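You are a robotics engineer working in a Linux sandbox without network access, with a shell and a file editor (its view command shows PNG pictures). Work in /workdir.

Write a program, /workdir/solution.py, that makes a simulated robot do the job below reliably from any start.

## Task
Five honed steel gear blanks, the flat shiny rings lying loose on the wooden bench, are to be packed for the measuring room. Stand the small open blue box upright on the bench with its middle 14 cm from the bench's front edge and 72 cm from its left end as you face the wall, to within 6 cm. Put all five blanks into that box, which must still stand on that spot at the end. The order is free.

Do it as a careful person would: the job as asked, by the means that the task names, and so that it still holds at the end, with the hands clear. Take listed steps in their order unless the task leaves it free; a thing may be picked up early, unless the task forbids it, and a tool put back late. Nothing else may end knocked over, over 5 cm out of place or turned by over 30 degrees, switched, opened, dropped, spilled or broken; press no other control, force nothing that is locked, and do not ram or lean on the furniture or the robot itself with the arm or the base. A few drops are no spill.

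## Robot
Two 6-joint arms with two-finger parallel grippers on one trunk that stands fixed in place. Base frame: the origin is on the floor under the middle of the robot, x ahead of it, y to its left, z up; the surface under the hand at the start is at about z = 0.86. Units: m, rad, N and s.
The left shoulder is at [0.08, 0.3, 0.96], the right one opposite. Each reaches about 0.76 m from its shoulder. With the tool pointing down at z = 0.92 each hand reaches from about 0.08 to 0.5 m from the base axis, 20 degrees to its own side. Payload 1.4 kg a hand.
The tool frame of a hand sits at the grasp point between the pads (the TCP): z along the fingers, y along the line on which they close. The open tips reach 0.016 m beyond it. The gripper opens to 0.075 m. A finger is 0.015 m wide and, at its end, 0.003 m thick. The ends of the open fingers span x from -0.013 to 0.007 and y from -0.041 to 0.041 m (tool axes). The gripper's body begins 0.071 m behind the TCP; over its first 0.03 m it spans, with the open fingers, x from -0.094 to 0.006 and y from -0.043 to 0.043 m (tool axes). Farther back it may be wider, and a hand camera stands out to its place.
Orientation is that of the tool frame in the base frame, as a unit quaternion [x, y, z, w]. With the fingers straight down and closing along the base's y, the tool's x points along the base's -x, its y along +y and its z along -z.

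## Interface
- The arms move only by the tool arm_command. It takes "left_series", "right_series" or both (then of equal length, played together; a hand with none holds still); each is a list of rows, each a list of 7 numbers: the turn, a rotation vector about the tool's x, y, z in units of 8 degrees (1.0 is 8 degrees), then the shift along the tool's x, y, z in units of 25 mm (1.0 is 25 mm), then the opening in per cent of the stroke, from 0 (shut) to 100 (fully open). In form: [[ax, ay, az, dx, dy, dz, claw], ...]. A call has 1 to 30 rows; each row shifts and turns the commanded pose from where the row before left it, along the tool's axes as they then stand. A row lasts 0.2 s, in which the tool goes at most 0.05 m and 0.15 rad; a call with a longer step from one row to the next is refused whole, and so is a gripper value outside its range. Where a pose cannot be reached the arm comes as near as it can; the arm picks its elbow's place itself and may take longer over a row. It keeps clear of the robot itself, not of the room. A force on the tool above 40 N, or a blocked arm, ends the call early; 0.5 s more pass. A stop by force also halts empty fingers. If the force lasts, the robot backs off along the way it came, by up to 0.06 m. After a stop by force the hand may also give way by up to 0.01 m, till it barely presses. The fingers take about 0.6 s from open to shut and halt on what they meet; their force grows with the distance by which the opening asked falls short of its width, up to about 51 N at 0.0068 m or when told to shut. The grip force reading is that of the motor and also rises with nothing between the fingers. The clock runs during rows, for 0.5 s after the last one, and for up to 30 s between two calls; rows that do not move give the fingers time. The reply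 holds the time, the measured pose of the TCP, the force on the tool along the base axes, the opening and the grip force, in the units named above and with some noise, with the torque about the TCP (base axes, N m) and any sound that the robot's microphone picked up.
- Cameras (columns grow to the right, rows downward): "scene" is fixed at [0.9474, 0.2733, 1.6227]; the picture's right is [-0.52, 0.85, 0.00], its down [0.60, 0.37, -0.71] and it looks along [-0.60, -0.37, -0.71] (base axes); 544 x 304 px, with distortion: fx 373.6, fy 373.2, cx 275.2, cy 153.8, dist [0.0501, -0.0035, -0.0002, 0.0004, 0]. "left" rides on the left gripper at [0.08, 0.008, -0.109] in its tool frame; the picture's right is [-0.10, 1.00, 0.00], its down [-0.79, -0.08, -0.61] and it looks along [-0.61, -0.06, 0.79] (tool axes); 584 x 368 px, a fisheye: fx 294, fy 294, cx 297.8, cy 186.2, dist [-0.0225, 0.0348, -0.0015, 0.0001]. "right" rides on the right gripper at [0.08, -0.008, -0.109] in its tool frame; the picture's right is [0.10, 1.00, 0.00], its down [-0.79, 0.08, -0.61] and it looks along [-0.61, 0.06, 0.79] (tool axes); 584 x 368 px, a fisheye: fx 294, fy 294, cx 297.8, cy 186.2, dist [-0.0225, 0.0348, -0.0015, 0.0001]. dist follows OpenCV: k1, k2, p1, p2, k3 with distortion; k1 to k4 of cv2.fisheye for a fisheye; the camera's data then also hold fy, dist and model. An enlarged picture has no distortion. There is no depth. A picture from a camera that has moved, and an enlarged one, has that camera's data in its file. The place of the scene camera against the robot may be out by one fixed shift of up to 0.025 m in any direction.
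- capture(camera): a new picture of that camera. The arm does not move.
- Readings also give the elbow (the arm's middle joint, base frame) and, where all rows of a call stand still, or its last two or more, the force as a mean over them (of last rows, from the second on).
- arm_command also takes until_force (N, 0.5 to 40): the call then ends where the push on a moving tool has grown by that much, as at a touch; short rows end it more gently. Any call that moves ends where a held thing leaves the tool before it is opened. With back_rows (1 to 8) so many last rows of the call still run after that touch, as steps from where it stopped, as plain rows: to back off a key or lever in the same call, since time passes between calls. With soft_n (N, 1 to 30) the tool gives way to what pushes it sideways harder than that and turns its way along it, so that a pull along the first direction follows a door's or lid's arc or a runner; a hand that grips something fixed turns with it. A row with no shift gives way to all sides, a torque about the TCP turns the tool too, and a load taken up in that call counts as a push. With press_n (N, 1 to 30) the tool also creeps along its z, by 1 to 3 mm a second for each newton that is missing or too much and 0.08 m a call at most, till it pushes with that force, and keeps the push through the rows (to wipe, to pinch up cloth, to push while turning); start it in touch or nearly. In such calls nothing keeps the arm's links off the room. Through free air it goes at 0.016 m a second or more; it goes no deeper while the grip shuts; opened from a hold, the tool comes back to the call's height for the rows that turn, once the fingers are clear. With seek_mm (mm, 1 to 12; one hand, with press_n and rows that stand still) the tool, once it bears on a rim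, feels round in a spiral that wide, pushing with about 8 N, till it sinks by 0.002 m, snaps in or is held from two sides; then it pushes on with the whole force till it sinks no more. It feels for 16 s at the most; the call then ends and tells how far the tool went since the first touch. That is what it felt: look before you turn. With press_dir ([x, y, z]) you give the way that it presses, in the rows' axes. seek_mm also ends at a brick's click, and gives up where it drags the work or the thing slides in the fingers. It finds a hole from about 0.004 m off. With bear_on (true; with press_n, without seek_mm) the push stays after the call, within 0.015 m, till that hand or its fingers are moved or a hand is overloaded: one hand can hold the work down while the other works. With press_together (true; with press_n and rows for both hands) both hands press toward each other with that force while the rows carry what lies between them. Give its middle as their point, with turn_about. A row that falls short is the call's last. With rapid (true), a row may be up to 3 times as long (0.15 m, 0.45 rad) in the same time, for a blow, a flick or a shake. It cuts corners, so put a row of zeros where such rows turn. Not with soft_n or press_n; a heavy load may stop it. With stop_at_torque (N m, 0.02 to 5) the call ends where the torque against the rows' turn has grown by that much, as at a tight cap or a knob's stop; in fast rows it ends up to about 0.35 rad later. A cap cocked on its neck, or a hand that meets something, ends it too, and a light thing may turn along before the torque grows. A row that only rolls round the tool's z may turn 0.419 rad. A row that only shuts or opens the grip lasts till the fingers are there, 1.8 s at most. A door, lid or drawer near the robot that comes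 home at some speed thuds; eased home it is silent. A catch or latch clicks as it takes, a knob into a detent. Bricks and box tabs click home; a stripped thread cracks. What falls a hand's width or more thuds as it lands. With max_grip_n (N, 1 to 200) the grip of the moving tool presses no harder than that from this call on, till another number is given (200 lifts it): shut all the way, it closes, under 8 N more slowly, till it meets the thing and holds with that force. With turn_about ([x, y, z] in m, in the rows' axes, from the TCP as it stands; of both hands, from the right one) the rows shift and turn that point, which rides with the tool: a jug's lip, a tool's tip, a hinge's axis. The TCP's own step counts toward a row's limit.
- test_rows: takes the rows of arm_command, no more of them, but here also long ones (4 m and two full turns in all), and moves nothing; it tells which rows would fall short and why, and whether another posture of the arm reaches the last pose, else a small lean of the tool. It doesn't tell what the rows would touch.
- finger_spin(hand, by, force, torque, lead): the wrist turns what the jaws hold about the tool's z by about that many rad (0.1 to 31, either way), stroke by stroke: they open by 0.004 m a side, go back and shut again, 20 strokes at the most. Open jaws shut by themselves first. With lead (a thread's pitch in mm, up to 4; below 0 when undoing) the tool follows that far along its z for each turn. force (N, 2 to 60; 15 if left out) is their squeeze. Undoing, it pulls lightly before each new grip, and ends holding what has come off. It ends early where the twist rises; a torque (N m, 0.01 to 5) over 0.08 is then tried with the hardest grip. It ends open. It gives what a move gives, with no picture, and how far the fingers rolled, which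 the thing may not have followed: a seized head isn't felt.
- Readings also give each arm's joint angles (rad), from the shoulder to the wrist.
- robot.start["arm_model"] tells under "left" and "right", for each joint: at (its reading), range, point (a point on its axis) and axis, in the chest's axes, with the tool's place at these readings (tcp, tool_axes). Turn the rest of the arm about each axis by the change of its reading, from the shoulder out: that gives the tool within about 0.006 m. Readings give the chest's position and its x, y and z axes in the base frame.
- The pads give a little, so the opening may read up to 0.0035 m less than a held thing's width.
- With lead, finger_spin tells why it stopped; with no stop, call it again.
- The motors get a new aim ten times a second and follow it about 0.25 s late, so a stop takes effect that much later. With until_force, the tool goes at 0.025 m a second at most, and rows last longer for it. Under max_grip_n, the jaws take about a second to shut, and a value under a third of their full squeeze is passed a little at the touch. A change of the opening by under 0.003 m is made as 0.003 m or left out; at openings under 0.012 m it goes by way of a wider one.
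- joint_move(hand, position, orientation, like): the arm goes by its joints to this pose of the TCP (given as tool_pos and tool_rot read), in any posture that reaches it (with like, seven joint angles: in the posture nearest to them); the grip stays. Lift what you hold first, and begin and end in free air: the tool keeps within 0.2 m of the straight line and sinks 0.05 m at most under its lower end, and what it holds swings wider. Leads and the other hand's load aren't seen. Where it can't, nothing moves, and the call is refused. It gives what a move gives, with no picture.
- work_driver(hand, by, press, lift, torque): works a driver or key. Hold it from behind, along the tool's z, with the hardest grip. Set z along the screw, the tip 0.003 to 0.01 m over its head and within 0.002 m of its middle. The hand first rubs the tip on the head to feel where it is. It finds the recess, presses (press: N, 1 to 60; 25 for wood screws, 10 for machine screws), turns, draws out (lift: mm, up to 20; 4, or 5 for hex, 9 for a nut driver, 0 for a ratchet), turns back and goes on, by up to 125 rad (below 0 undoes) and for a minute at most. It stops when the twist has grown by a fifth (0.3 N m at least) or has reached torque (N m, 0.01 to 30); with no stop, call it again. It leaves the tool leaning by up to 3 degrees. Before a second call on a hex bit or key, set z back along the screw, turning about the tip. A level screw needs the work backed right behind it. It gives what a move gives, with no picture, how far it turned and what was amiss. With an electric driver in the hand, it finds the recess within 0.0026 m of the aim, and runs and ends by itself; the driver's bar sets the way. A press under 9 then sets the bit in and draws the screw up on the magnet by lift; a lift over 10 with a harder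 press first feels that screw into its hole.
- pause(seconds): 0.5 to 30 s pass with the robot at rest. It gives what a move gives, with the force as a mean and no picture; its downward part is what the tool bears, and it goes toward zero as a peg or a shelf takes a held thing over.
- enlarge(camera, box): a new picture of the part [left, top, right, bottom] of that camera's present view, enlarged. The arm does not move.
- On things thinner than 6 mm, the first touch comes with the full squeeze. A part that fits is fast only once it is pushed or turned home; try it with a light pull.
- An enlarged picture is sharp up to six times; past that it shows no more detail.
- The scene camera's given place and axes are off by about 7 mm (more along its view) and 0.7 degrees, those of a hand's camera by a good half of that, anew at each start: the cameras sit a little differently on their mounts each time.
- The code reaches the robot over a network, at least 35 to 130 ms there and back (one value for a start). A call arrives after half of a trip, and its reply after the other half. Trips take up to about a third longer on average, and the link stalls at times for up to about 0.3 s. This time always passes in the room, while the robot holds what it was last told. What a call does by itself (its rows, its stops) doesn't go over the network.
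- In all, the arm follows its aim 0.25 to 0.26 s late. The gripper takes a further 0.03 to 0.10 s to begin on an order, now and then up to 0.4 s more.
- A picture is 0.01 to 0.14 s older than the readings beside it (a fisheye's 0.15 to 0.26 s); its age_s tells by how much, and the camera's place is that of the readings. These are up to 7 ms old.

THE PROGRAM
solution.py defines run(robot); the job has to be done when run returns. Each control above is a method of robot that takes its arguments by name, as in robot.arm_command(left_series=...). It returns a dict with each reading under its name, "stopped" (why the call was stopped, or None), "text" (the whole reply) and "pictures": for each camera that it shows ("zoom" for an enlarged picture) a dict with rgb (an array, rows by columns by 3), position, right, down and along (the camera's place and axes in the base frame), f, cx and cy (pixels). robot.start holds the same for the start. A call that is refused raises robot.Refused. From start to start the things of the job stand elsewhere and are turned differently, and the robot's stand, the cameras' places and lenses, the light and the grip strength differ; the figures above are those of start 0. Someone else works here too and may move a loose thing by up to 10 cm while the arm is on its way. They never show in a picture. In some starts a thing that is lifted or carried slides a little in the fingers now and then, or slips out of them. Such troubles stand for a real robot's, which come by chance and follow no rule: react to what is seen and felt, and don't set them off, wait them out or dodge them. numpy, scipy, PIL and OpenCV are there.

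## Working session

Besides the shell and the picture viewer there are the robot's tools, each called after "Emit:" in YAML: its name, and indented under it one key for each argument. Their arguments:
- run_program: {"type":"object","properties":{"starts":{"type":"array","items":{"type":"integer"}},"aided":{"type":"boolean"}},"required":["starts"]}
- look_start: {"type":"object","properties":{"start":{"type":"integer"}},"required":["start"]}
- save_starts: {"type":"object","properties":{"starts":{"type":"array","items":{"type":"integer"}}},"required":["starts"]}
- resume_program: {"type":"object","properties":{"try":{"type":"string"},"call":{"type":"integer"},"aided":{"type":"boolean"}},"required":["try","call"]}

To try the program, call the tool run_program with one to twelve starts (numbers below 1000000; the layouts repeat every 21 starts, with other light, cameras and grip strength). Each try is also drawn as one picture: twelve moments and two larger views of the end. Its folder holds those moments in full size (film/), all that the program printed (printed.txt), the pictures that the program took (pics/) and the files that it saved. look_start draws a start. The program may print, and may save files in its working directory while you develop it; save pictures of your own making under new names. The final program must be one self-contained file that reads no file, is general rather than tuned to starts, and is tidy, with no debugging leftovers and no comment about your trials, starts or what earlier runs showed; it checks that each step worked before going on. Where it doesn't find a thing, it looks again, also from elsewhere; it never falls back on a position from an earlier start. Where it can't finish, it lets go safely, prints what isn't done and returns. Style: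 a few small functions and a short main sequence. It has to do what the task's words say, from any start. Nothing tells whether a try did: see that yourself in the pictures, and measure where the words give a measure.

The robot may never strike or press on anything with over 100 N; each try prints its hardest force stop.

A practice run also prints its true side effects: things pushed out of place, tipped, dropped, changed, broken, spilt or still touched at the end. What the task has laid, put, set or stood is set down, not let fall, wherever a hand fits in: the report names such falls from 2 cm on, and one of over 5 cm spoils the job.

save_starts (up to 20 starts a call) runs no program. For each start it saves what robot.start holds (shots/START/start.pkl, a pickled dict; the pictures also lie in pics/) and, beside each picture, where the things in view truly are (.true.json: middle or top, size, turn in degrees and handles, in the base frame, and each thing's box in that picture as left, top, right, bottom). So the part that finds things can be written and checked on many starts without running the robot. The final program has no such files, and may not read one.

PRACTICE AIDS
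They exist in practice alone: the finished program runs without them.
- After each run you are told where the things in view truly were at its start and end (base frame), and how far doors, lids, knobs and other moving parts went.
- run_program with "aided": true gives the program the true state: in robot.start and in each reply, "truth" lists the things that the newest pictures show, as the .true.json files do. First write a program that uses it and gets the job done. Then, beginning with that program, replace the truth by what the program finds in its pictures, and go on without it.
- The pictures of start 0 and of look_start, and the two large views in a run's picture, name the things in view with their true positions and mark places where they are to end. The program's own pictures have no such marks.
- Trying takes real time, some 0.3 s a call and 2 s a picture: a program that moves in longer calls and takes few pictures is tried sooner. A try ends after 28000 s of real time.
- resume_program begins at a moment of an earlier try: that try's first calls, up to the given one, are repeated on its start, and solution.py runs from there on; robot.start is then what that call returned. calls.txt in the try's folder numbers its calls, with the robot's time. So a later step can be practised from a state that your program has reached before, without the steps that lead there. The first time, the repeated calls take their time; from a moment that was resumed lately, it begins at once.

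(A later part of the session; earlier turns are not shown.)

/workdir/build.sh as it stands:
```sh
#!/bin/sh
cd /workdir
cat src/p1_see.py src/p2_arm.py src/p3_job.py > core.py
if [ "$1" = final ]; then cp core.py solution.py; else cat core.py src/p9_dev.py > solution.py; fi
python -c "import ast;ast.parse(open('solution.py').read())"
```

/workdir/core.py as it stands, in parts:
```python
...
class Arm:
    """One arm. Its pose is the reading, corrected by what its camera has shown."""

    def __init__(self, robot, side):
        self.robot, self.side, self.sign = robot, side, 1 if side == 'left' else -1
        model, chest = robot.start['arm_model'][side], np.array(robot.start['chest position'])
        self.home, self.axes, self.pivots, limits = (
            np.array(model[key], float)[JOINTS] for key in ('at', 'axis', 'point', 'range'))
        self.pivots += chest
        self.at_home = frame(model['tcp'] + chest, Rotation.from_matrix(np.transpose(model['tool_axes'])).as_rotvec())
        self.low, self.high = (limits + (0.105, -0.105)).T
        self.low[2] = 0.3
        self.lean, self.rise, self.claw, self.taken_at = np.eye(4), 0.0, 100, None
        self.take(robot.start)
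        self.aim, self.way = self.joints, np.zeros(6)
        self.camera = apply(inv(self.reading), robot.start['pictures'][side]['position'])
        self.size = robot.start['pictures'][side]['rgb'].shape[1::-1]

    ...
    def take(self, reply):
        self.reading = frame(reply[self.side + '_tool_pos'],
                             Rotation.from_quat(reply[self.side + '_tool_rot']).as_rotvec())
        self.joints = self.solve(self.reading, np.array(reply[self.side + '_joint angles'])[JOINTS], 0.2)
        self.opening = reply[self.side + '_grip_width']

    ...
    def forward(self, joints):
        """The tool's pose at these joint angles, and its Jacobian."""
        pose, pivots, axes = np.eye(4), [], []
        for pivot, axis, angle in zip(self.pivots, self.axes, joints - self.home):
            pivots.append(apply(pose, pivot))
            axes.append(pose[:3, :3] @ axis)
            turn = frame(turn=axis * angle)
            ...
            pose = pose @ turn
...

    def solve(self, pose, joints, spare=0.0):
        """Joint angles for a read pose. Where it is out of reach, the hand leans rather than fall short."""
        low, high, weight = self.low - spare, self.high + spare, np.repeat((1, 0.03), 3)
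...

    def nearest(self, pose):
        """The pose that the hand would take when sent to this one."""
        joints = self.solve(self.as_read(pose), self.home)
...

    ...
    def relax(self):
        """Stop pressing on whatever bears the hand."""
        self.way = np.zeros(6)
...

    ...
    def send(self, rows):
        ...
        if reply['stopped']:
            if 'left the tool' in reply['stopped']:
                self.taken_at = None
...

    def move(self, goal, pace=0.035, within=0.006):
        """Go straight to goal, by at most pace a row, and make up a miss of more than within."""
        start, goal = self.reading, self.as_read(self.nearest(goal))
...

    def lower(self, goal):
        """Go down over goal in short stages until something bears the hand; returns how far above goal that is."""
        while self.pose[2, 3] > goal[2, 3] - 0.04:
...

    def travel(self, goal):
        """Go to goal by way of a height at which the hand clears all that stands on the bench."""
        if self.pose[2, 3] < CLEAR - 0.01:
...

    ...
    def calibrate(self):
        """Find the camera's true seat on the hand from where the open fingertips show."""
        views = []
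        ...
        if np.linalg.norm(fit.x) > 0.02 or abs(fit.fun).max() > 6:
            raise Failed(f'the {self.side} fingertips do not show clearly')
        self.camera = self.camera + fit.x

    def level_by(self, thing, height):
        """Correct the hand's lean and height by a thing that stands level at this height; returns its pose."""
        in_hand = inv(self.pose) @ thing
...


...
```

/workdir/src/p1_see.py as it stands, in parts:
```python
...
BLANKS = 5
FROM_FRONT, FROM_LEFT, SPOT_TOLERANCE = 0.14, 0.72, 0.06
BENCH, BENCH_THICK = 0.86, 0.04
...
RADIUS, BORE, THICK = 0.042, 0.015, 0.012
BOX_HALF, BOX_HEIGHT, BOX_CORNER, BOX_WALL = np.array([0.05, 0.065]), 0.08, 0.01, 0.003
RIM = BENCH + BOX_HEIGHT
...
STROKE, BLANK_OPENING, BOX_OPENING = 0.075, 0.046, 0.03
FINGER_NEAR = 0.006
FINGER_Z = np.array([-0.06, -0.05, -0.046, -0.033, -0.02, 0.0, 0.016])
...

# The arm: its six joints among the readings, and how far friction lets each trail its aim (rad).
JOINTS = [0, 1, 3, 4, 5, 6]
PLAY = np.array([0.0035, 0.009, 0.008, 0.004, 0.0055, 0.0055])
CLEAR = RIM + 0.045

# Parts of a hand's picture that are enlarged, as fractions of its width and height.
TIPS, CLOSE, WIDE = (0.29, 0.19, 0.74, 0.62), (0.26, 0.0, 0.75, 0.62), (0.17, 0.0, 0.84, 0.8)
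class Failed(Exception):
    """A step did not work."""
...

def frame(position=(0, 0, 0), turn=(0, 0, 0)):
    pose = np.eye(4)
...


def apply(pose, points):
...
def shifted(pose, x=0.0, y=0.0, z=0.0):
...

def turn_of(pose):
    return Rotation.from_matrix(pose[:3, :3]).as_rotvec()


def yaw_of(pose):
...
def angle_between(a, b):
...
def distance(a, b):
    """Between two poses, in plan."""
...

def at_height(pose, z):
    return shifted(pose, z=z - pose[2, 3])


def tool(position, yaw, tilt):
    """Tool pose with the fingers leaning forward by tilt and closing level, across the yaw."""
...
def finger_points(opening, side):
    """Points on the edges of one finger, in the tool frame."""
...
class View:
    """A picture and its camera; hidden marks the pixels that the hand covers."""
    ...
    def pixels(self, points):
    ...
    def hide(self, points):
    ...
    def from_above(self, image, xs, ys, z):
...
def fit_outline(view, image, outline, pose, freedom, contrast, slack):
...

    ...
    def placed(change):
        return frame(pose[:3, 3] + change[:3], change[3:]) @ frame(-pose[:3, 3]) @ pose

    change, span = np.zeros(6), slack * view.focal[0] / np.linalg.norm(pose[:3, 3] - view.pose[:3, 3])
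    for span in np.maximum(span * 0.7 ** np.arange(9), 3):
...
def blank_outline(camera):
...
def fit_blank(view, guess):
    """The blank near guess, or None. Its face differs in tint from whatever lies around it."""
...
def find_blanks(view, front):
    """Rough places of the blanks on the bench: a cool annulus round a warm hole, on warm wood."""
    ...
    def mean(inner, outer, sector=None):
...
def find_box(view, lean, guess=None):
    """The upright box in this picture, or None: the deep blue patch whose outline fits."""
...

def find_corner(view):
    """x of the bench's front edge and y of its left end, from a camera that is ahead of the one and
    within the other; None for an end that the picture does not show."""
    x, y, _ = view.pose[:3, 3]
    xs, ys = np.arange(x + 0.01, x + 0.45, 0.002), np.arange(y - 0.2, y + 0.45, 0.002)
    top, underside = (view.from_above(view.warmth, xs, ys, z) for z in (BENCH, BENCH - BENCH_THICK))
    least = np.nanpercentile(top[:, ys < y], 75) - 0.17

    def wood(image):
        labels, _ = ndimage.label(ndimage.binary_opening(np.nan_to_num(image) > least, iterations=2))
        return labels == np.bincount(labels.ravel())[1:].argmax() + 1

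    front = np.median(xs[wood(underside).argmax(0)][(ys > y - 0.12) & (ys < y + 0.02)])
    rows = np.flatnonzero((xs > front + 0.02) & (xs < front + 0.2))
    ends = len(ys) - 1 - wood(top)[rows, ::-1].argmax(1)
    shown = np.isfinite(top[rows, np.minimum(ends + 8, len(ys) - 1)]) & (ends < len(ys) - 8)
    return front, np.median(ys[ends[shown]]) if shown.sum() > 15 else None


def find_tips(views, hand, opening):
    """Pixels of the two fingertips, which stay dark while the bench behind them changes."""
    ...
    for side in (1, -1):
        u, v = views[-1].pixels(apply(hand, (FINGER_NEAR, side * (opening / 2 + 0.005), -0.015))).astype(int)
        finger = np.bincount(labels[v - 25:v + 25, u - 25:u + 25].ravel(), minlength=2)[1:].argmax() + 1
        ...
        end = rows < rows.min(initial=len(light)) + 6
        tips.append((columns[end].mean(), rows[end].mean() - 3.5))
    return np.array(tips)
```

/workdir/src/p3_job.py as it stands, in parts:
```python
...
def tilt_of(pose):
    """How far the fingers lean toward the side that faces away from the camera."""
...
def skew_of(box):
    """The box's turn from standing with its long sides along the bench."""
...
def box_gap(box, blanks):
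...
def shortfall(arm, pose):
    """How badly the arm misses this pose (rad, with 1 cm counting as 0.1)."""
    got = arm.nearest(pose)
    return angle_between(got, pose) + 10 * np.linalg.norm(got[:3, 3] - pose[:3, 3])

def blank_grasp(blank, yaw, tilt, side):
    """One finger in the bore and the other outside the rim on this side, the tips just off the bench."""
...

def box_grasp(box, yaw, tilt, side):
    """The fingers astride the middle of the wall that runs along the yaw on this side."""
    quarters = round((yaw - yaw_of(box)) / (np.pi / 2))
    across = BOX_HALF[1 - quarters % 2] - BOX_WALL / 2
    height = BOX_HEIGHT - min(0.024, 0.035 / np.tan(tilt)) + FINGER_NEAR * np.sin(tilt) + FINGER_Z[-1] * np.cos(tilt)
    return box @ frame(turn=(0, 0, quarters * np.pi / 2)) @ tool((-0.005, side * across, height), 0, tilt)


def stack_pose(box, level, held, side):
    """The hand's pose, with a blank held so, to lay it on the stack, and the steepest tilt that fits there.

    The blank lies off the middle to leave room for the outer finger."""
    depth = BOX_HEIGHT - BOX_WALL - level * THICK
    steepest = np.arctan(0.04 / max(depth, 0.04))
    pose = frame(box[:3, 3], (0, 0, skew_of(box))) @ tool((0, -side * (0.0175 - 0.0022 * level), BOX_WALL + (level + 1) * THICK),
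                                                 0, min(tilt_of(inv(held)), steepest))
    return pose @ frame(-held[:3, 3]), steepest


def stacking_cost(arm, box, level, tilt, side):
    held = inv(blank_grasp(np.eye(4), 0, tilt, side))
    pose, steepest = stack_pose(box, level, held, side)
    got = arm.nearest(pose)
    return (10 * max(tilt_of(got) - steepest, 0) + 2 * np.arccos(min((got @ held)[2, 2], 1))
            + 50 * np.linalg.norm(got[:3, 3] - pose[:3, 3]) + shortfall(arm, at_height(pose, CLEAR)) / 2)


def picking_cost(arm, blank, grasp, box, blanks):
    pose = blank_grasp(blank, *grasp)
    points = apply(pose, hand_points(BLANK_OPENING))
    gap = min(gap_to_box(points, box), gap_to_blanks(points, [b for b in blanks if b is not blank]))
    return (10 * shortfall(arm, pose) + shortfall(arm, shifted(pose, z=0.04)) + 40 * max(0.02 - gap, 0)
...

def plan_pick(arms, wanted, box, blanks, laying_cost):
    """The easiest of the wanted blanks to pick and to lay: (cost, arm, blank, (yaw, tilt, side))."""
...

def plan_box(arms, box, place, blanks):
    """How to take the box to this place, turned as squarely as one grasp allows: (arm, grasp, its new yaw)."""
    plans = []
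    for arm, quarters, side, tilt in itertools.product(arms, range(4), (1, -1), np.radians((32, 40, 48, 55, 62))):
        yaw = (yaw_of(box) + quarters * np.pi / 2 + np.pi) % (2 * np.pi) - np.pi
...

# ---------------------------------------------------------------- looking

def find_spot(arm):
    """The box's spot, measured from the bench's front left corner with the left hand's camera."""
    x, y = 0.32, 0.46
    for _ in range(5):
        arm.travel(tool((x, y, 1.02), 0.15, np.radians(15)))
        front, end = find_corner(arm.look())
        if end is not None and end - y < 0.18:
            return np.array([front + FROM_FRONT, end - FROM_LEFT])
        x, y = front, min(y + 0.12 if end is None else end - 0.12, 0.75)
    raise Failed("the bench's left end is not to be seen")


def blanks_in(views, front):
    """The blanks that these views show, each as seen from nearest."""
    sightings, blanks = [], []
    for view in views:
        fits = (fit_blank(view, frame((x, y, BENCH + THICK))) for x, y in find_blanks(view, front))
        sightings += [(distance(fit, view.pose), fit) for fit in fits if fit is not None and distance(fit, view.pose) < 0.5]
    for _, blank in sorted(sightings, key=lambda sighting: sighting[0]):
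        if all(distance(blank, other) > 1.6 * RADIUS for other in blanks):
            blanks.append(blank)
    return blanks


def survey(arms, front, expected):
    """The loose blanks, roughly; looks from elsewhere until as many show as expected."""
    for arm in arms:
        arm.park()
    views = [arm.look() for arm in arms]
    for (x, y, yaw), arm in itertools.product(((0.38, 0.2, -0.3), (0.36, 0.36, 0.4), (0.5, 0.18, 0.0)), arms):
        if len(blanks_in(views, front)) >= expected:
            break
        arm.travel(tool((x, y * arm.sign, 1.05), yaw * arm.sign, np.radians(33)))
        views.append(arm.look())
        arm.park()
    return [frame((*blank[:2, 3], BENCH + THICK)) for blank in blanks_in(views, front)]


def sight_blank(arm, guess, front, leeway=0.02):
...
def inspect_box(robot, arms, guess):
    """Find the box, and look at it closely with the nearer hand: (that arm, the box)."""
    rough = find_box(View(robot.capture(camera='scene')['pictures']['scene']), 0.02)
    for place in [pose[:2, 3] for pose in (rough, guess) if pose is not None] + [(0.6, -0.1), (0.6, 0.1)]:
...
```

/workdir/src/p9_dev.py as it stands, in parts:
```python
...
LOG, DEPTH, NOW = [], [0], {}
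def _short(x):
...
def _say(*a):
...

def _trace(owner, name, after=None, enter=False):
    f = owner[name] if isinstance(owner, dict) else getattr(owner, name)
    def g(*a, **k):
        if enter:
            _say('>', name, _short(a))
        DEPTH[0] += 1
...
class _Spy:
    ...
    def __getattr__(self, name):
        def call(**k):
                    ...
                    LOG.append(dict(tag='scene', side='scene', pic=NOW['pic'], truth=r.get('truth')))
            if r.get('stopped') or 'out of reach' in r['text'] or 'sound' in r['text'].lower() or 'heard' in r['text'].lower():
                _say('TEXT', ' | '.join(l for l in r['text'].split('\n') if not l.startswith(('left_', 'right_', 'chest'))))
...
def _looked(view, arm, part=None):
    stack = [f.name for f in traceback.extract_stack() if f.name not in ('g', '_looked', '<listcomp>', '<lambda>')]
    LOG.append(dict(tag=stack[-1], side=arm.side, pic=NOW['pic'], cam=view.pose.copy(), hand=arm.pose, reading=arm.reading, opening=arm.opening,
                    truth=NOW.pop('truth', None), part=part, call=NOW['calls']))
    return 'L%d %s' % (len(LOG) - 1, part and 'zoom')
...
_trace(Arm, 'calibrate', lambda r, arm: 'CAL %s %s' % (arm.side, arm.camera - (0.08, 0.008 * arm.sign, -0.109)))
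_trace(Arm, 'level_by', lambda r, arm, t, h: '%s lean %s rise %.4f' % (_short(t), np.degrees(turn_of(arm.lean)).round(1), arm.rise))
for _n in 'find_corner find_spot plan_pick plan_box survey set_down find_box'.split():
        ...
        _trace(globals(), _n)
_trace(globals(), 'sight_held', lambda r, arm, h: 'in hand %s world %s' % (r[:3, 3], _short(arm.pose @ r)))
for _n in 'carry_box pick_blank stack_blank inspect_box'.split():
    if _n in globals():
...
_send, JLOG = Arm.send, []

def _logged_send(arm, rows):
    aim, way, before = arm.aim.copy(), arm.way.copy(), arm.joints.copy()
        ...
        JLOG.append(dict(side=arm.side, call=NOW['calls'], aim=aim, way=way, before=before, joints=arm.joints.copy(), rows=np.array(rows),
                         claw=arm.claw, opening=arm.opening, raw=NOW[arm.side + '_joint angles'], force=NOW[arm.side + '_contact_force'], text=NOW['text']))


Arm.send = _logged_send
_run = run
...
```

View /workdir/viz/a.png

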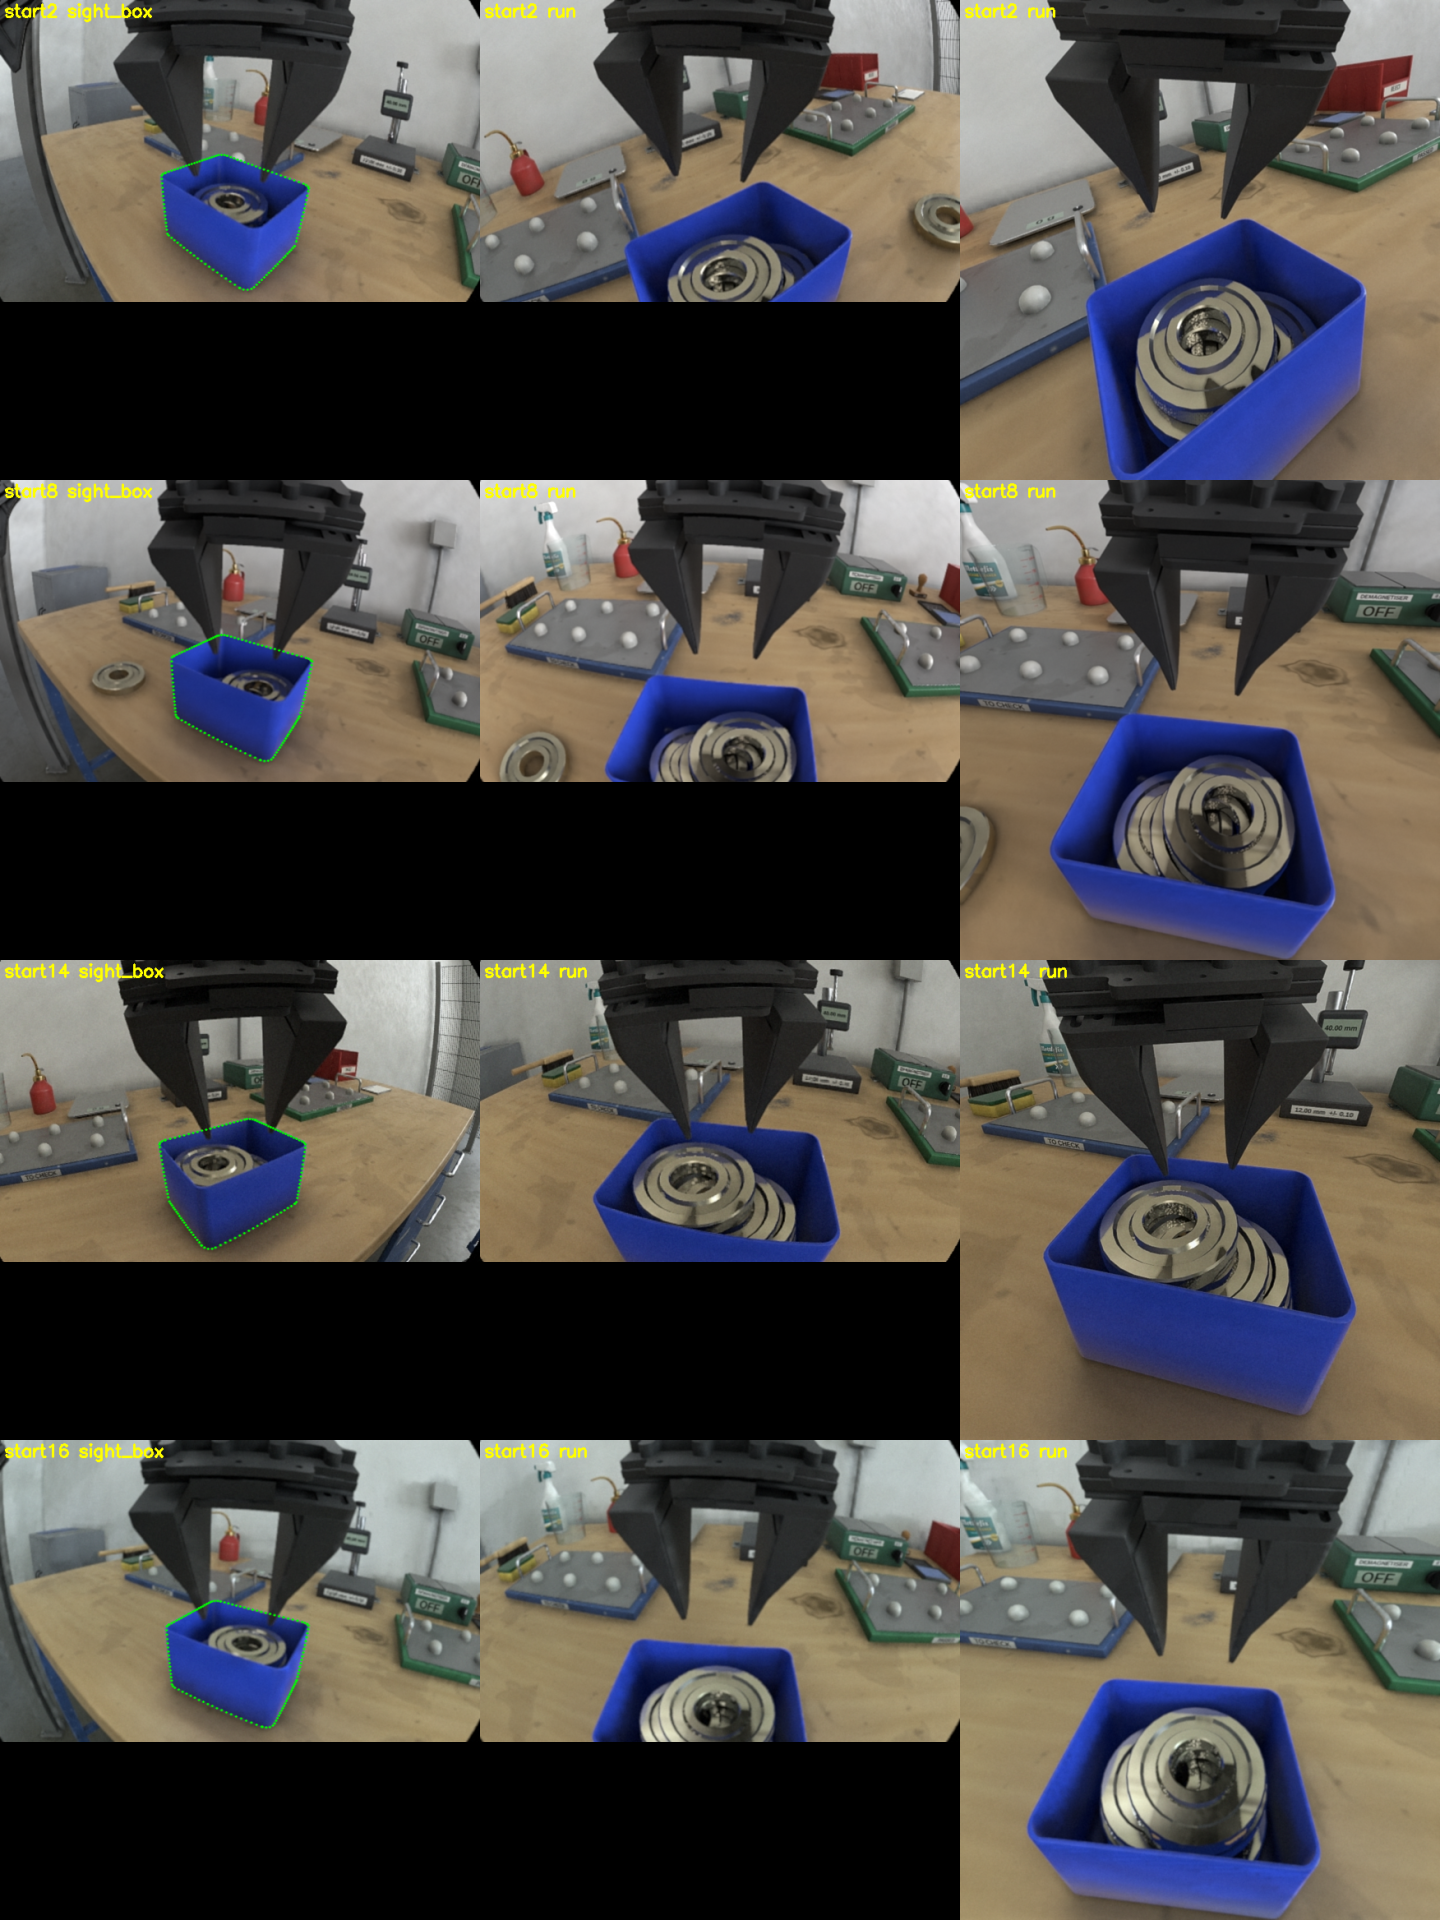

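```bash
cd /workdir; cat > src/p2_arm.py <<'E'


# ---------------------------------------------------------------- an arm

class Arm:
    """One arm. Its pose is the reading, corrected by what its camera has shown."""

    def __init__(self, robot, side):
        self.robot, self.side, self.sign = robot, side, 1 if side == 'left' else -1
        model, chest = robot.start['arm_model'][side], np.array(robot.start['chest position'])
        self.home, self.axes, self.pivots, limits = (
            np.array(model[key], float)[JOINTS] for key in ('at', 'axis', 'point', 'range'))
        self.pivots += chest
        self.at_home = frame(model['tcp'] + chest, Rotation.from_matrix(np.transpose(model['tool_axes'])).as_rotvec())
        self.low, self.high = (limits + (0.125, -0.125)).T
        self.low[2] = LEAST_ELBOW
        self.lean, self.rise, self.claw = np.zeros(3), 0.0, 100
        self.taken_at = self.held = None
        self.take(robot.start)
        self.command, self.way = self.reading, np.zeros(6)
        self.camera = apply(inv(self.reading), robot.start['pictures'][side]['position'])
        self.size = robot.start['pictures'][side]['rgb'].shape[1::-1]

    def take(self, reply):
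        self.reading = frame(reply[self.side + '_tool_pos'],
                             Rotation.from_quat(reply[self.side + '_tool_rot']).as_rotvec())
        self.joints = self.solve(self.reading, np.array(reply[self.side + '_joint angles'])[JOINTS], 0.5)
        self.opening = reply[self.side + '_grip_width']

    @property
    def pose(self):
        return self.corrected(self.reading)

    def corrected(self, pose, sense=1):
        """The true pose for a read one (or, with sense -1, the reverse). The lean swings with the arm."""
        lean = apply(frame(turn=(0, 0, self.bearing(pose[:, 3]))), self.lean)
        return changed(pose, (0, 0, sense * self.rise), sense * lean)

    def level_by(self, thing, height):
        """Correct the hand's lean and height by a thing that stands level at this height; returns its pose."""
        if abs(self.rise + height - thing[2, 3]) > 0.035:
            raise Failed('a thing is not resting on the bench')
        in_hand = inv(self.pose) @ thing
        self.lean += apply(frame(turn=(0, 0, -self.bearing(self.reading[:, 3]))), np.cross(thing[:3, 2], (0, 0, 1)))
        thing = self.pose @ in_hand
        self.rise += height - thing[2, 3]
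        return frame((*thing[:2, 3], height), (0, 0, yaw_of(thing)))

    def bearing(self, place):
        return np.arctan2(place[1] - self.pivots[0, 1], place[0] - self.pivots[0, 0])

    def span(self, place):
        return np.linalg.norm(place[:2] - self.pivots[0, :2])

    def forward(self, joints):
        """The tool's pose at these joint angles, and its Jacobian."""
        pose, pivots, axes = np.eye(4), [], []
        for pivot, axis, angle in zip(self.pivots, self.axes, joints - self.home):
            pivots.append(apply(pose, pivot))
            axes.append(pose[:3, :3] @ axis)
            turn = frame(turn=axis * angle)
            turn[:3, 3] = pivot - turn[:3, :3] @ pivot
            pose = pose @ turn
        pose = pose @ self.at_home
        return pose, np.c_[np.cross(axes, pose[:3, 3] - pivots), axes].T

    def solve(self, pose, joints, spare=0.0):
        """Joint angles for a read pose. Where it is out of reach, the hand leans rather than fall short."""
        low, high, weight = self.low - spare, self.high + spare, np.repeat((1, 0.03), 3)
        for _ in range(40):
            now, slopes = self.forward(joints)
            error = np.r_[pose[:3, 3] - now[:3, 3], cv2.Rodrigues(pose[:3, :3] @ now[:3, :3].T)[0][:, 0]] * weight
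            slopes = slopes * weight[:, None]
            for _ in range(3):
                step = np.linalg.solve(slopes.T @ slopes + 1e-5 * np.eye(6), slopes.T @ error)
                slopes = slopes * np.where(step < 0, joints > low, joints < high)
            joints = np.clip(joints + step / max(1, abs(step).max() / 0.3), low, high)
            if abs(step).max() < 2e-4:
                break
        return joints

    def nearest(self, pose):
        """The pose that the hand would take when sent to this one."""
        return self.corrected(self.forward(self.solve(self.corrected(pose, -1), self.home))[0])

    def ahead_of(self, joints):
        """The pose to ask for, so that friction leaves the arm at these joint angles."""
        play = (PLAY + PLAY_PER_LEVER * abs(self.forward(joints)[1][2])) * (1 if self.held is None else 1.25)
        return self.forward(joints + play * self.way)[0]

    def follow(self, path):
        """Pass through these joint angles, aiming ahead of each by the joints' play and the present sag."""
        sag, poses = inv(self.ahead_of(self.joints)) @ self.command, []
        for last, joints in zip([self.joints] + path, path + path[-1:]):
            self.way = np.clip(self.way + (joints - last) / 0.001, -1, 1)
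            poses.append(self.ahead_of(joints) @ sag)
        self.send(poses)

    def send(self, poses):
        rows = []
        for pose in poses:
            count = rows_between(self.command, pose, 0.045, 0.14)
            for stop in between(self.command, pose, np.arange(1, count + 1) / count):
                step, self.command = inv(self.command) @ stop, stop
                rows.append([*turn_of(step) / np.radians(8), *step[:3, 3] / 0.025, self.claw])
        for first in range(0, len(rows), 30):
            reply = self.robot.arm_command(**{self.side + '_series': np.array(rows[first:first + 30]).tolist()})
            self.take(reply)
            if reply['stopped'] or 'out of reach' in reply['text']:
                self.command, self.way = self.reading, np.zeros(6)
                if 'left the tool' in reply['text']:
                    self.taken_at = self.held = None
                raise Failed(f"the {self.side} arm stopped: {reply['stopped'] or 'out of reach'}")

    def move(self, goal, pace=0.035, within=0.006):
        """Go straight to goal, by at most pace a row, and make up a miss of more than within."""
        goal = self.corrected(self.nearest(goal), -1)
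        count = rows_between(self.reading, goal, pace / 1.6, 0.07) + 1
        path = [self.joints]
        for pose in between(self.reading, goal, (1 - np.cos(np.linspace(0, np.pi, count + 1)[1:])) / 2):
            path.append(self.solve(pose, path[-1]))
        self.follow(path[1:])
        misses = [np.inf]
        while len(misses) < 4 and within < (miss := gap_between(goal, self.reading)) < max(0.7 * misses[-1], 0.008):
            self.follow(path[-1:])
            misses.append(miss)
        if gap_between(goal, self.reading) > within + 0.012:
            raise Failed(f'something holds the {self.side} hand back')

    def lower(self, goal):
        """Go down over goal in short stages until something bears the hand; returns how far above goal that is."""
        while self.pose[2, 3] > goal[2, 3] - 0.03:
            height = self.pose[2, 3]
            self.move(at_height(goal, height - 0.014), pace=0.012, within=np.inf)
            if height - self.pose[2, 3] < 0.005:
                break
        return self.pose[2, 3] - goal[2, 3]

    def relax(self):
        """Stop pressing on whatever bears the hand."""
        self.way = np.zeros(6)
        self.send(between(self.command, self.reading, (0.5, 1)))

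    def travel(self, goal, pace=0.035):
        """Go to goal by way of a height at which the hand clears all that stands on the bench."""
        if self.pose[2, 3] < CLEAR - 0.01:
            self.move(at_height(self.pose, CLEAR), pace)
        if goal[2, 3] < CLEAR:
            self.move(at_height(goal, CLEAR), pace)
        self.move(goal, pace)

    def park(self):
        rest = tool((0.3, 0.33 * self.sign, 1.08), -0.15 * self.sign, np.radians(34))
        if gap_between(self.pose, rest) > 0.02:
            self.travel(rest)

    def grip(self, opening):
        self.claw = 100 * min(opening / STROKE, 1)
        self.send([self.command] * 3)

    def look(self, part=None):
        """A view from the hand's camera, whole or of an enlarged part, once the hand has come to rest."""
        self.take(self.robot.pause(seconds=0.5))
        if part:
            box = [int(share * size) for share, size in zip(part, 2 * self.size)]
            view = View(self.robot.enlarge(camera=self.side, box=box)['pictures']['zoom'])
        else:
            view = View(self.robot.capture(camera=self.side)['pictures'][self.side])
        view.pose = self.pose @ inv(self.reading) @ view.pose
        view.pose[:3, 3] = apply(self.pose, self.camera)
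        for side in (1, -1):
            view.hide(apply(self.pose, finger_points(self.opening, side)))
        return view

    def calibrate(self):
        """Find the camera's true seat on the hand from where the open fingertips show."""
        self.claw, views = 100, []
        tips = np.array([(FINGER_NEAR, side * (STROKE / 2 + 0.0016), FINGER_Z[-1]) for side in (1, -1)])
        for x, y in ((0.42, 0.36), (0.42, 0.43), (0.45, 0.4), (0.45, 0.3)):
            self.travel(tool((x, y * self.sign, 1.0), 0, np.radians(10)))
            views.append(self.look(TIPS))
            seen = find_tips(views, self.pose)
            fit = least_squares(lambda shift: (views[-1].pixels(apply(self.pose, tips - shift)) - seen).ravel(), [0, 0, 0])
            if len(views) > 1 and np.linalg.norm(fit.x) < 0.02 and abs(fit.fun).max() < 6:
                self.camera = self.camera + fit.x
                return
        raise Failed(f'the {self.side} fingertips do not show clearly')
E
python - <<'E'
p='/workdir/src/p1_see.py'; s=open(p).read()
s=s.replace('''# The arm: its six joints among the readings, and how far friction lets each trail its aim (rad).
JOINTS = [0, 1, 3, 4, 5, 6]
PLAY = np.array([0.0035, 0.009, 0.008, 0.004, 0.0055, 0.0055])
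CLEAR = RIM + 0.045
''','''# The arm: its six joints among the readings, and how far friction lets each trail its aim (rad), which
# grows with the lever of the arm's weight (m). The elbow stays bent: near straight it is not to be steered.
JOINTS = [0, 1, 3, 4, 5, 6]
PLAY = np.array([0.0037, 0, 0, 0.005, 0.0045, 0.0045])
PLAY_PER_LEVER = np.array([0, 0.027, 0.017, 0, 0, 0])
LEAST_ELBOW = 0.65
CLEAR = RIM + 0.045
''')
s=s.replace('''def turn_of(pose):''','''def changed(pose, shift, turn):
    """The pose shifted, and turned about its own origin."""
    return frame(pose[:3, 3] + shift, turn) @ frame(-pose[:3, 3]) @ pose


def turn_of(pose):''')
s=s.replace('''def at_height(pose, z):''','''def gap_between(a, b):
    return np.linalg.norm(a[:3, 3] - b[:3, 3])


def between(a, b, shares):
    return [changed(a, share * (b - a)[:3, 3], share * turn_of(b @ inv(a))) for share in shares]


def rows_between(a, b, shift, turn):
    return int(max(gap_between(a, b) / shift, angle_between(a, b) / turn)) + 1


def at_height(pose, z):''')
s=s.replace('''        return frame(pose[:3, 3] + change[:3], change[3:]) @ frame(-pose[:3, 3]) @ pose''','''        return changed(pose, change[:3], change[3:])''')
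s=s.replace("slack * view.focal[0] / np.linalg.norm(pose[:3, 3] - view.pose[:3, 3])","slack * view.focal[0] / gap_between(pose, view.pose)")
s=s.replace("def find_tips(views, hand, opening):","def find_tips(views, hand):").replace("side * (opening / 2 + 0.005), -0.015","side * (STROKE / 2 + 0.005), -0.015")
s=s.replace("tips.append((columns[end].mean(), rows[end].mean() - 3.5))","tips.append((columns[end].mean(), rows[end].mean() - 3.5) if end.any() else (0, 0))")
old=s[s.index("def find_corner(view):"):s.index("def find_tips(")]
new='''def find_corner(view):
    """x of the bench's front edge and y of its left end, from a camera that is short of both;
    None for an end that the picture does not show."""
    x, y, _ = view.pose[:3, 3]
    xs, ys = np.arange(x + 0.01, x + 0.45, 0.002), np.arange(y - 0.2, y + 0.45, 0.002)
    top, underside = (view.from_above(view.warmth, xs, ys, z) for z in (BENCH, BENCH - BENCH_THICK))
    least = np.nanpercentile(top[:, ys < y], 75) - 0.17

    def wood(image):
        labels, _ = ndimage.label(ndimage.binary_opening(np.nan_to_num(image) > least, iterations=2))
        return labels == np.bincount(labels.ravel())[1:].argmax() + 1

    front = np.median(xs[wood(underside).argmax(0)][abs(ys - y) < 0.04])
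    rows = np.flatnonzero((xs > front + 0.01) & (xs < front + 0.09))
    ends = len(ys) - 1 - wood(top)[rows, ::-1].argmax(1)
    shown = np.isfinite(top[rows, np.minimum(ends + 5, len(ys) - 1)]) & (ends < len(ys) - 5)
    return front, np.median(ys[ends[shown]]) if shown.sum() > 10 else None


'''
s=s.replace(old,new)
open(p,'w').write(s)

p='/workdir/src/p3_job.py'; s=open(p).read()
head=s[:s.index("# ---------------------------------------------------------------- looking")]
head=head.replace("    return angle_between(got, pose) + 10 * np.linalg.norm(got[:3, 3] - pose[:3, 3])","    return angle_between(got, pose) + 10 * gap_between(got, pose)")
old=head[head.index("def box_grasp("):head.index("def picking_cost(")]
new='''def box_grasp(box, yaw, tilt, side):
    """The fingers astride the wall that runs along the yaw on this side; short of its middle if they lean far."""
    quarters = round((yaw - yaw_of(box)) / (np.pi / 2))
    along, across = BOX_HALF[::-1] if quarters % 2 else BOX_HALF
    depth = min(0.024, 0.03 / np.tan(tilt))
    height = BOX_HEIGHT - depth + FINGER_NEAR * np.sin(tilt) + FINGER_Z[-1] * np.cos(tilt)
    back = np.interp(tilt, (0.8, 1.0), (0.005, along - 0.04))
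    return box @ frame(turn=(0, 0, quarters * np.pi / 2)) @ tool((-back, side * (across - BOX_WALL / 2), height), 0, tilt)


def most_tilt(level):
    """Beyond this tilt the fingers would lie on the box's near wall."""
    return np.arctan(0.04 / max(BOX_HEIGHT - BOX_WALL - level * THICK, 0.04))


def stack_pose(box, level, held):
    """The hand's pose to lay a blank held so on the stack: off the middle, to leave room for the outer finger."""
    place = (0, np.sign(held[1, 3]) * (0.0175 - 0.0022 * level), BOX_WALL + (level + 1) * THICK)
    tilt = np.clip(tilt_of(inv(held)), np.radians(20), most_tilt(level))
    return frame(box[:3, 3], (0, 0, skew_of(box))) @ tool(place, 0, tilt) @ frame(-held[:3, 3])


def stacking_cost(arm, box, level, tilt, side):
    held = inv(blank_grasp(np.eye(4), 0, tilt, side))
    pose = stack_pose(box, level, held)
    got = arm.nearest(pose)
    return (10 * max(tilt_of(got) - most_tilt(level), 0) + 2 * np.arccos(min((got @ held)[2, 2], 1))
            + 50 * gap_between(got, pose) + shortfall(arm, at_height(pose, CLEAR)) / 2)


'''
head=head.replace(old,new)
old=head[head.index("def plan_pick("):head.index("def plan_box(")]
new='''def plan_pick(arms, wanted, box, blanks, tried, laying_cost):
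    """The easiest of the wanted blanks to pick and to lay, not as tried before: (arm, blank, (yaw, tilt, side))."""
    plans = []
    for arm, tilt, side in itertools.product(arms, np.radians((22, 27, 32, 38, 45)), (1, -1)):
        cost = laying_cost(arm, tilt, side)
        for blank, turn in itertools.product(wanted, (-0.8, -0.4, 0, 0.4, 0.8)):
            grasp = (arm.bearing(blank[:, 3]) / 2 + turn, tilt, side)
            again = sum(distance(blank_grasp(blank, *grasp), pose) < 0.025 for pose in tried)
            if arm.span(blank[:, 3]) < 0.75:
                plans.append((cost + picking_cost(arm, blank, grasp, box, blanks) + again / 2, arm, blank, grasp))
    if not plans:
        raise Failed('no blank is within reach')
    return min(plans, key=lambda plan: plan[0])[1:]


'''
head=head.replace(old,new)
head=head.replace("np.radians((32, 40, 48, 55, 62))","np.radians((32, 40, 46, 52, 58, 64))")
head=head.rstrip()+'''


def box_place(spot, blanks):
    """The place nearest the spot, within 2 cm, at which the box keeps clear of the blanks."""
    shifts = [s for s in itertools.product(np.arange(-0.02, 0.021, 0.005), repeat=2) if np.hypot(*s) < 0.021]
    return min(spot + shifts, key=lambda place: np.linalg.norm(place - spot)
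               + 3 * max(0.025 - box_gap(frame((*place, BENCH)), blanks), 0))


def free_place(blank, front, boxes, others):
    """Where to lay a blank that is in the way: near by, along the bench's front, clear of boxes and other blanks."""
    def cost(place):
        gap = min([box_gap(box, [place]) for box in boxes] + [distance(place, other) - 2 * RADIUS for other in others])
        return distance(place, blank) + 10 * max(0.05 - gap, 0)

    places = itertools.product(front + np.array((0.07, 0.11, 0.15)), np.arange(-0.4, 0.41, 0.02), [BENCH + THICK])
    return min(map(frame, places), key=cost)


'''
tail='''# ---------------------------------------------------------------- looking

def find_spot(arm):
    """The box's spot, measured from the bench's front left corner, seen from close by with the left hand."""
    place = (0.31, 0.46, 1.02)
    for _ in range(6):
        arm.travel(tool(place, arm.bearing(place) / 3, np.radians(17)))
        front, end = find_corner(arm.look())
        if end is not None and place[2] < CLEAR and end - place[1] < 0.1:
            return np.array([front + FROM_FRONT, end - FROM_LEFT])
        place = (front - 0.03, place[1] + 0.1, 1.02) if end is None else (front - 0.03, end - 0.06, BENCH + 0.07)
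    raise Failed("the bench's left end is not to be seen")


def blanks_in(view, front):
    fits = (fit_blank(view, frame((x, y, BENCH + THICK))) for x, y in find_blanks(view, front))
    return [fit for fit in fits if fit is not None and distance(fit, view.pose) < 0.5]


def survey(arms, front, expected):
    """The loose blanks, roughly, each as seen from nearest; looks from elsewhere until as many show as expected."""
    sightings = []
    for outlook in (None, (0.38, 0.2, -0.3), (0.36, 0.36, 0.4), (0.48, 0.2, 0.0)):
        for arm in arms:
            if outlook:
                arm.travel(tool((outlook[0], outlook[1] * arm.sign, 1.05), outlook[2] * arm.sign, np.radians(33)))
            view = arm.look()
            sightings += [(distance(blank, view.pose), blank) for blank in blanks_in(view, front)]
            arm.park()
        blanks = []
        for _, blank in sorted(sightings, key=lambda sighting: sighting[0]):
            if all(distance(blank, other) > 1.6 * RADIUS for other in blanks):
                blanks.append(frame((*blank[:2, 3], BENCH + THICK)))
        if len(blanks) >= expected:
            break
    return blanks


def sight_blank(arm, guess, front, leeway=0.02):
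    """The blank at guess as the hand's camera shows it now."""
    for part in (CLOSE, None):
        for blank in blanks_in(arm.look(part), front):
            if distance(blank, guess) < leeway:
                return arm.level_by(blank, BENCH + THICK)
    raise Failed('a blank is no longer where it was seen')


def sight_box(arm, guess, lean=0.03):
    """The box at guess as the hand's camera shows it now; lean is how unsure the hand's lean is."""
    for part in (None, WIDE):
        view = arm.look(part)
        if arm.held is not None:
            top = blank_outline(None)[0]
            view.hide(apply(arm.pose @ arm.held, np.r_[top, top - (0, 0, THICK)]))
        box = find_box(view, lean, guess)
        if box is not None and distance(box, guess) < 0.045:
            box = arm.level_by(box, BENCH)
            return box @ frame(turn=(0, 0, np.pi * round((yaw_of(guess) - yaw_of(box)) / np.pi)))
    raise Failed('the box is no longer where it was seen')


def sight_held(arm):
    """Note how the blank now sits in the fingers."""
    blank = fit_blank(arm.look(CLOSE), arm.pose @ arm.held)
    if arm.opening < 0.015:
        arm.taken_at = arm.held = None
        raise Failed('a blank slipped out of the fingers')
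    if blank is not None:
        arm.held = inv(arm.pose) @ blank


def face(arm, place):
    """Bring the camera to where it has all of the box in view, if that stands at this place."""
    back = max(0.1, arm.span(place) - 0.52)
    arm.travel(frame((*place[:2], BENCH), (0, 0, arm.bearing(place))) @ tool((-back, 0, 0.15), 0, np.radians(33)))


def inspect_box(robot, arms, guess):
    """Find the box and look at it closely with the nearer hand."""
    rough = find_box(View(robot.capture(camera='scene')['pictures']['scene']), 0.02)
    for place in [pose[:2, 3] for pose in (rough, guess) if pose is not None] + list(np.array([(0.6, -0.1), (0.6, 0.1)])):
        arm = min(arms, key=lambda arm: arm.span(place))
        face(arm, place)
        box = find_box(arm.look(), 0.08)
        if box is not None:
            face(arm, box[:, 3])
            return arm, sight_box(arm, box, 0.08)
        arm.park()
    raise Failed('the box is not to be seen standing upright')


# ---------------------------------------------------------------- handling

def take(arm, thing, sight, grasp_of, above, leeway):
    """Bring the open hand over a thing, look until it is right above it, go down and grip. Returns the thing."""
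    for _ in range(5):
        arm.move(shifted(grasp_of(thing), z=above), pace=0.025, within=0.003)
        thing = sight(thing)
        goal = grasp_of(thing)
        if gap_between(shifted(goal, z=above), arm.pose) < leeway:
            arm.move(goal, pace=0.012, within=leeway / 4)
            if gap_between(goal, arm.pose) > leeway:
                raise Failed('the fingers came down on something')
            arm.grip(0)
            arm.taken_at = arm.pose
            return thing
    raise Failed('the hand does not settle over its aim')


def release(arm):
    arm.taken_at = arm.held = None
    arm.relax()
    arm.grip(arm.opening + 0.009)
    arm.move(at_height(arm.pose, CLEAR), pace=0.015)


def set_down(arm, goal):
    """Carry what the hand holds to where the hand has this pose, lower it till it stands and let go."""
    arm.travel(shifted(goal, z=0.03), pace=0.02)
    arm.lower(goal)
    release(arm)


def carry_box(arm, box, grasp, place, yaw, lift):
    """Take the box by a wall and move it, lift above the bench, to this place and yaw."""
    arm.claw = 100 * BOX_OPENING / STROKE
    face(arm, box[:, 3])
    box = sight_box(arm, box, 0.08)
    arm.move(at_height(box_grasp(box, *grasp), CLEAR))
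    box = take(arm, box, lambda guess: sight_box(arm, guess, 0.015), lambda seen: box_grasp(seen, *grasp), 0.045, 0.01)
    start = arm.pose
    end = frame((*place, BENCH), (0, 0, yaw)) @ inv(box) @ start
    arm.move(shifted(start, z=lift), pace=0.015)
    arm.move(shifted(start, x=(end[0, 3] - start[0, 3]) / 3, z=lift), pace=0.025)
    arm.move(shifted(end, z=lift), pace=0.025, within=0.004)
    arm.lower(end)
    release(arm)


def pick_blank(arm, blank, grasp, front):
    arm.claw = 100 * BLANK_OPENING / STROKE
    arm.travel(at_height(blank_grasp(blank, *grasp), CLEAR))
    blank = take(arm, sight_blank(arm, blank, front, 0.045), lambda guess: sight_blank(arm, guess, front),
                 lambda seen: blank_grasp(seen, *grasp), 0.03, 0.006)
    if not 0.022 < arm.opening < 0.036:
        arm.taken_at = None
        raise Failed('the fingers did not close on a blank')
    arm.held = inv(arm.pose) @ blank
    arm.move(shifted(arm.pose, z=0.03), pace=0.012)
    sight_held(arm)


def stack_blank(arm, box, level):
    """Carry the held blank low to the box, lift it over the rim and lay it on the stack. Returns the stack's count."""
    goal = stack_pose(box, level, arm.held)
    away = (arm.pose @ arm.held)[:2, 3] - box[:2, 3]
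    if np.linalg.norm(away) > 0.19:
        arm.move(at_height(shifted(goal, *0.17 * away / np.linalg.norm(away)), arm.pose[2, 3]), pace=0.025)
    arm.travel(at_height(shifted(goal, x=-0.05), CLEAR), pace=0.022)
    box = sight_box(arm, box, 0.06)
    for _ in range(6):
        arm.move(at_height(stack_pose(box, level, arm.held), ENTRY), pace=0.02, within=0.004)
        sight_held(arm)
        box = sight_box(arm, box)
        goal = stack_pose(box, level, arm.held)
        if distance(arm.pose, goal) < 0.007:
            arm.move(at_height(goal, ENTRY - 0.008), pace=0.012, within=0.003)
            above = arm.lower(goal)
            if above < 0.018 and arm.opening > 0.015:
                release(arm)
                return level + 1 + max(round(above / THICK - 0.25), 0)
            arm.move(at_height(arm.pose, ENTRY), pace=0.02)
    raise Failed('a blank does not go into the box')


def feel_stack(arm, box):
    """How many blanks lie in a well filled box, from the height at which the shut fingertips touch them."""
    tips = frame(box[:3, 3], (0, 0, skew_of(box))) @ tool((0.025, 0, BOX_WALL + BLANKS * THICK), 0, np.radians(33))
    goal, arm.claw = tips @ frame((-FINGER_NEAR, 0, -FINGER_Z[-1])), 0
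    arm.travel(at_height(goal, ENTRY))
    count = BLANKS + round(arm.lower(goal) / THICK)
    release(arm)
    return count


# ---------------------------------------------------------------- the job

class Job:
    """What is known of the bench, and the steps that are chosen from it."""

    def __init__(self, robot):
        self.robot, self.arms = robot, [Arm(robot, 'left'), Arm(robot, 'right')]
        self.spot = self.front = self.box = None
        self.packed, self.box_checked, self.tried = 0, False, []

    def step(self):
        """Do the next thing; returns whether the job is done."""
        self.clear_hands()
        if self.spot is None:
            self.get_bearings()
        if not self.box_checked:
            self.box = inspect_box(self.robot, self.arms, self.box)[1]
            self.box_checked = True
            self.clear_hands()
        if not self.box_stands():
            self.stand_box()
        elif self.packed < BLANKS:
            self.pack_blank()
        else:
            return True

    def clear_hands(self):
        """Put back whatever a hand still holds, and draw both hands back."""
        for arm in self.arms:
            if arm.taken_at is not None:
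                set_down(arm, arm.taken_at)
            elif arm.claw == 0:
                release(arm)
            arm.park()

    def get_bearings(self):
        for arm in self.arms:
            arm.calibrate()
            arm.park()
        self.spot = find_spot(self.arms[0])
        self.front = self.spot[0] - FROM_FRONT
        self.arms[0].park()

    def box_stands(self):
        """Whether the box is on its spot; a loaded one is left where it is unless it nears the limit."""
        off, skew = (0.045, 0.5) if self.packed else (0.032, 0.15)
        return np.linalg.norm(self.box[:2, 3] - self.spot) < off and abs(skew_of(self.box)) < skew

    def stand_box(self):
        blanks = survey(self.arms, self.front, BLANKS - self.packed)
        place = box_place(self.spot, blanks)
        in_the_way = [blank for blank in blanks if box_gap(frame((*place, BENCH)), [blank]) < 0.008]
        if in_the_way:
            arm, blank, grasp = self.pick(in_the_way, blanks, lambda *_: 0)
            aside = free_place(blank, self.front, [self.box, frame((*self.spot, BENCH))], blanks)
            set_down(arm, blank_grasp(aside, *grasp))
        else:
            self.box_checked = False
            arm, grasp, yaw = plan_box(self.arms, self.box, place, blanks)
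            carry_box(arm, self.box, grasp, place, yaw, 0.003 if self.packed else 0.03)

    def pick(self, wanted, blanks, laying_cost):
        arm, blank, grasp = plan_pick(self.arms, wanted, self.box, blanks, self.tried, laying_cost)
        self.tried.append(blank_grasp(blank, *grasp))
        pick_blank(arm, blank, grasp, self.front)
        self.tried.pop()
        return arm, blank, grasp

    def pack_blank(self):
        blanks = survey(self.arms, self.front, BLANKS - self.packed)
        if blanks:
            arm = self.pick(blanks, blanks, lambda arm, *grasp: stacking_cost(arm, self.box, self.packed, *grasp))[0]
            self.packed = stack_blank(arm, self.box, self.packed)
        elif feel_stack(*inspect_box(self.robot, self.arms, self.box)) >= BLANKS:
            self.packed = BLANKS
        else:
            raise Failed('a blank is missing')
        self.box_checked = self.packed < BLANKS


def run(robot):
    job = Job(robot)
    for _ in range(STEPS):
        try:
            if job.step():
                print('Done: the box stands on its spot with all five blanks in it.')
                return
        except (Failed, robot.Refused) as trouble:
            print(trouble)
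            job.box_checked = False
    try:
        job.clear_hands()
    except (Failed, robot.Refused) as trouble:
        print(trouble)
    print(f'Not done: {job.packed} of {BLANKS} blanks are known to be in the box, '
          f"which is {'' if job.box is not None and job.box_stands() else 'not '}on its spot.")
'''
open(p,'w').write(head+tail)
p='/workdir/src/p1_see.py'; s=open(p).read()
s=s.replace("CLEAR = RIM + 0.045\n","\n# Heights of the hand (m): for travel, and to enter the box from. How many steps the job may take.\nCLEAR, ENTRY = RIM + 0.045, RIM + 0.037\nSTEPS = 25\n")
open(p,'w').write(s)

p='/workdir/src/p9_dev.py'; s=open(p).read()
s=s.replace("np.degrees(turn_of(arm.lean)).round(1)","np.degrees(arm.lean[:2]).round(1)")
s=s.replace("lambda r, arm, h: 'in hand %s world %s' % (r[:3, 3], _short(arm.pose @ r)))","lambda r, arm: 'in hand %s world %s' % (arm.held[:3, 3], _short(arm.pose @ arm.held)))")
s=s.replace("stack_blank inspect_box'","stack_blank inspect_box feel_stack'")
s=s.replace("opening=arm.opening,\n                    truth","opening=arm.opening, held=arm.held,\n                    truth")
old=s[s.index("def _logged_send"):s.index("Arm.send = _logged_send")]
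s=s.replace(old,'''def _logged_send(arm, poses):
    way, before = arm.way.copy(), arm.joints.copy()
    try:
        _send(arm, poses)
    finally:
        JLOG.append(dict(side=arm.side, call=NOW['calls'], command=poses[-1], reading=arm.reading, way=way, before=before, joints=arm.joints.copy(), rows=len(poses),
                         claw=arm.claw, opening=arm.opening, raw=NOW[arm.side + '_joint angles'], force=NOW[arm.side + '_contact_force'], text=NOW['text']))


''')
s=s.replace("def _trace(owner, name, after=None, enter=False):","def _trace(owner, name, after=None, enter=False):")
s=s.replace("_say('>', name, _short(a))","_say('BEGIN', name, _short(a))")
open(p,'w').write(s)
E
./build.sh; cat t_plan.py
```

```text
from core import *
import pickle,time,sys
from lay import layout
np.set_printoptions(precision=3,suppress=True,linewidth=170)
class R: pass
for s in range(21):
    r=R();r.start=pickle.load(open(f'shots/{s}/start.pkl','rb'));l=layout(s)
    arms=[Arm(r,'left'),Arm(r,'right')]
    if s==0:
        for a in arms:
            p=tool((0.28, 0.44 * a.sign, 1.06), -0.25 * a.sign, np.radians(30));print(shortfall(a,p),a.solve(p,a.home))
    box=frame((*l['box'],BENCH),(0,0,np.radians(l['yaw'])));blanks=[frame((*p,BENCH+THICK)) for p in l['rings']]
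    place=l['goal']-(0.01,0);o=f"{s} yaw {l['yaw']:.0f} "
    t=time.time()
    for k in range(3):
        a,g,goal=plan_box(arms,box,place);P=box_grasp(box,*g)
        o+='[%s y%.0f t%.0f s%d -> %.0f sf %.2f %.2f]'%(a.side[0],*np.degrees(g[:2]),g[2],np.degrees(yaw_of(goal)),shortfall(a,P),shortfall(a,goal@inv(box)@P));box=goal
        if is_square(box):break
    o+=' %.1fs'%(time.time()-t);t=time.time()
    for level in range(5):
        c,a,b,g=plan_pick(arms,blanks,box,blanks,lambda arm,tilt,side:stacking_cost(arm,box,level,tilt,side))
        o+=' (%s y%.0f t%.0f s%d c%.2f/%.2f)'%(a.side[0],*np.degrees(g[:2]),g[2],c,stacking_cost(a,box,level,g[1],g[2]));blanks=[x for x in blanks if x is not b]
    print(o,'%.1fs'%(time.time()-t))
```

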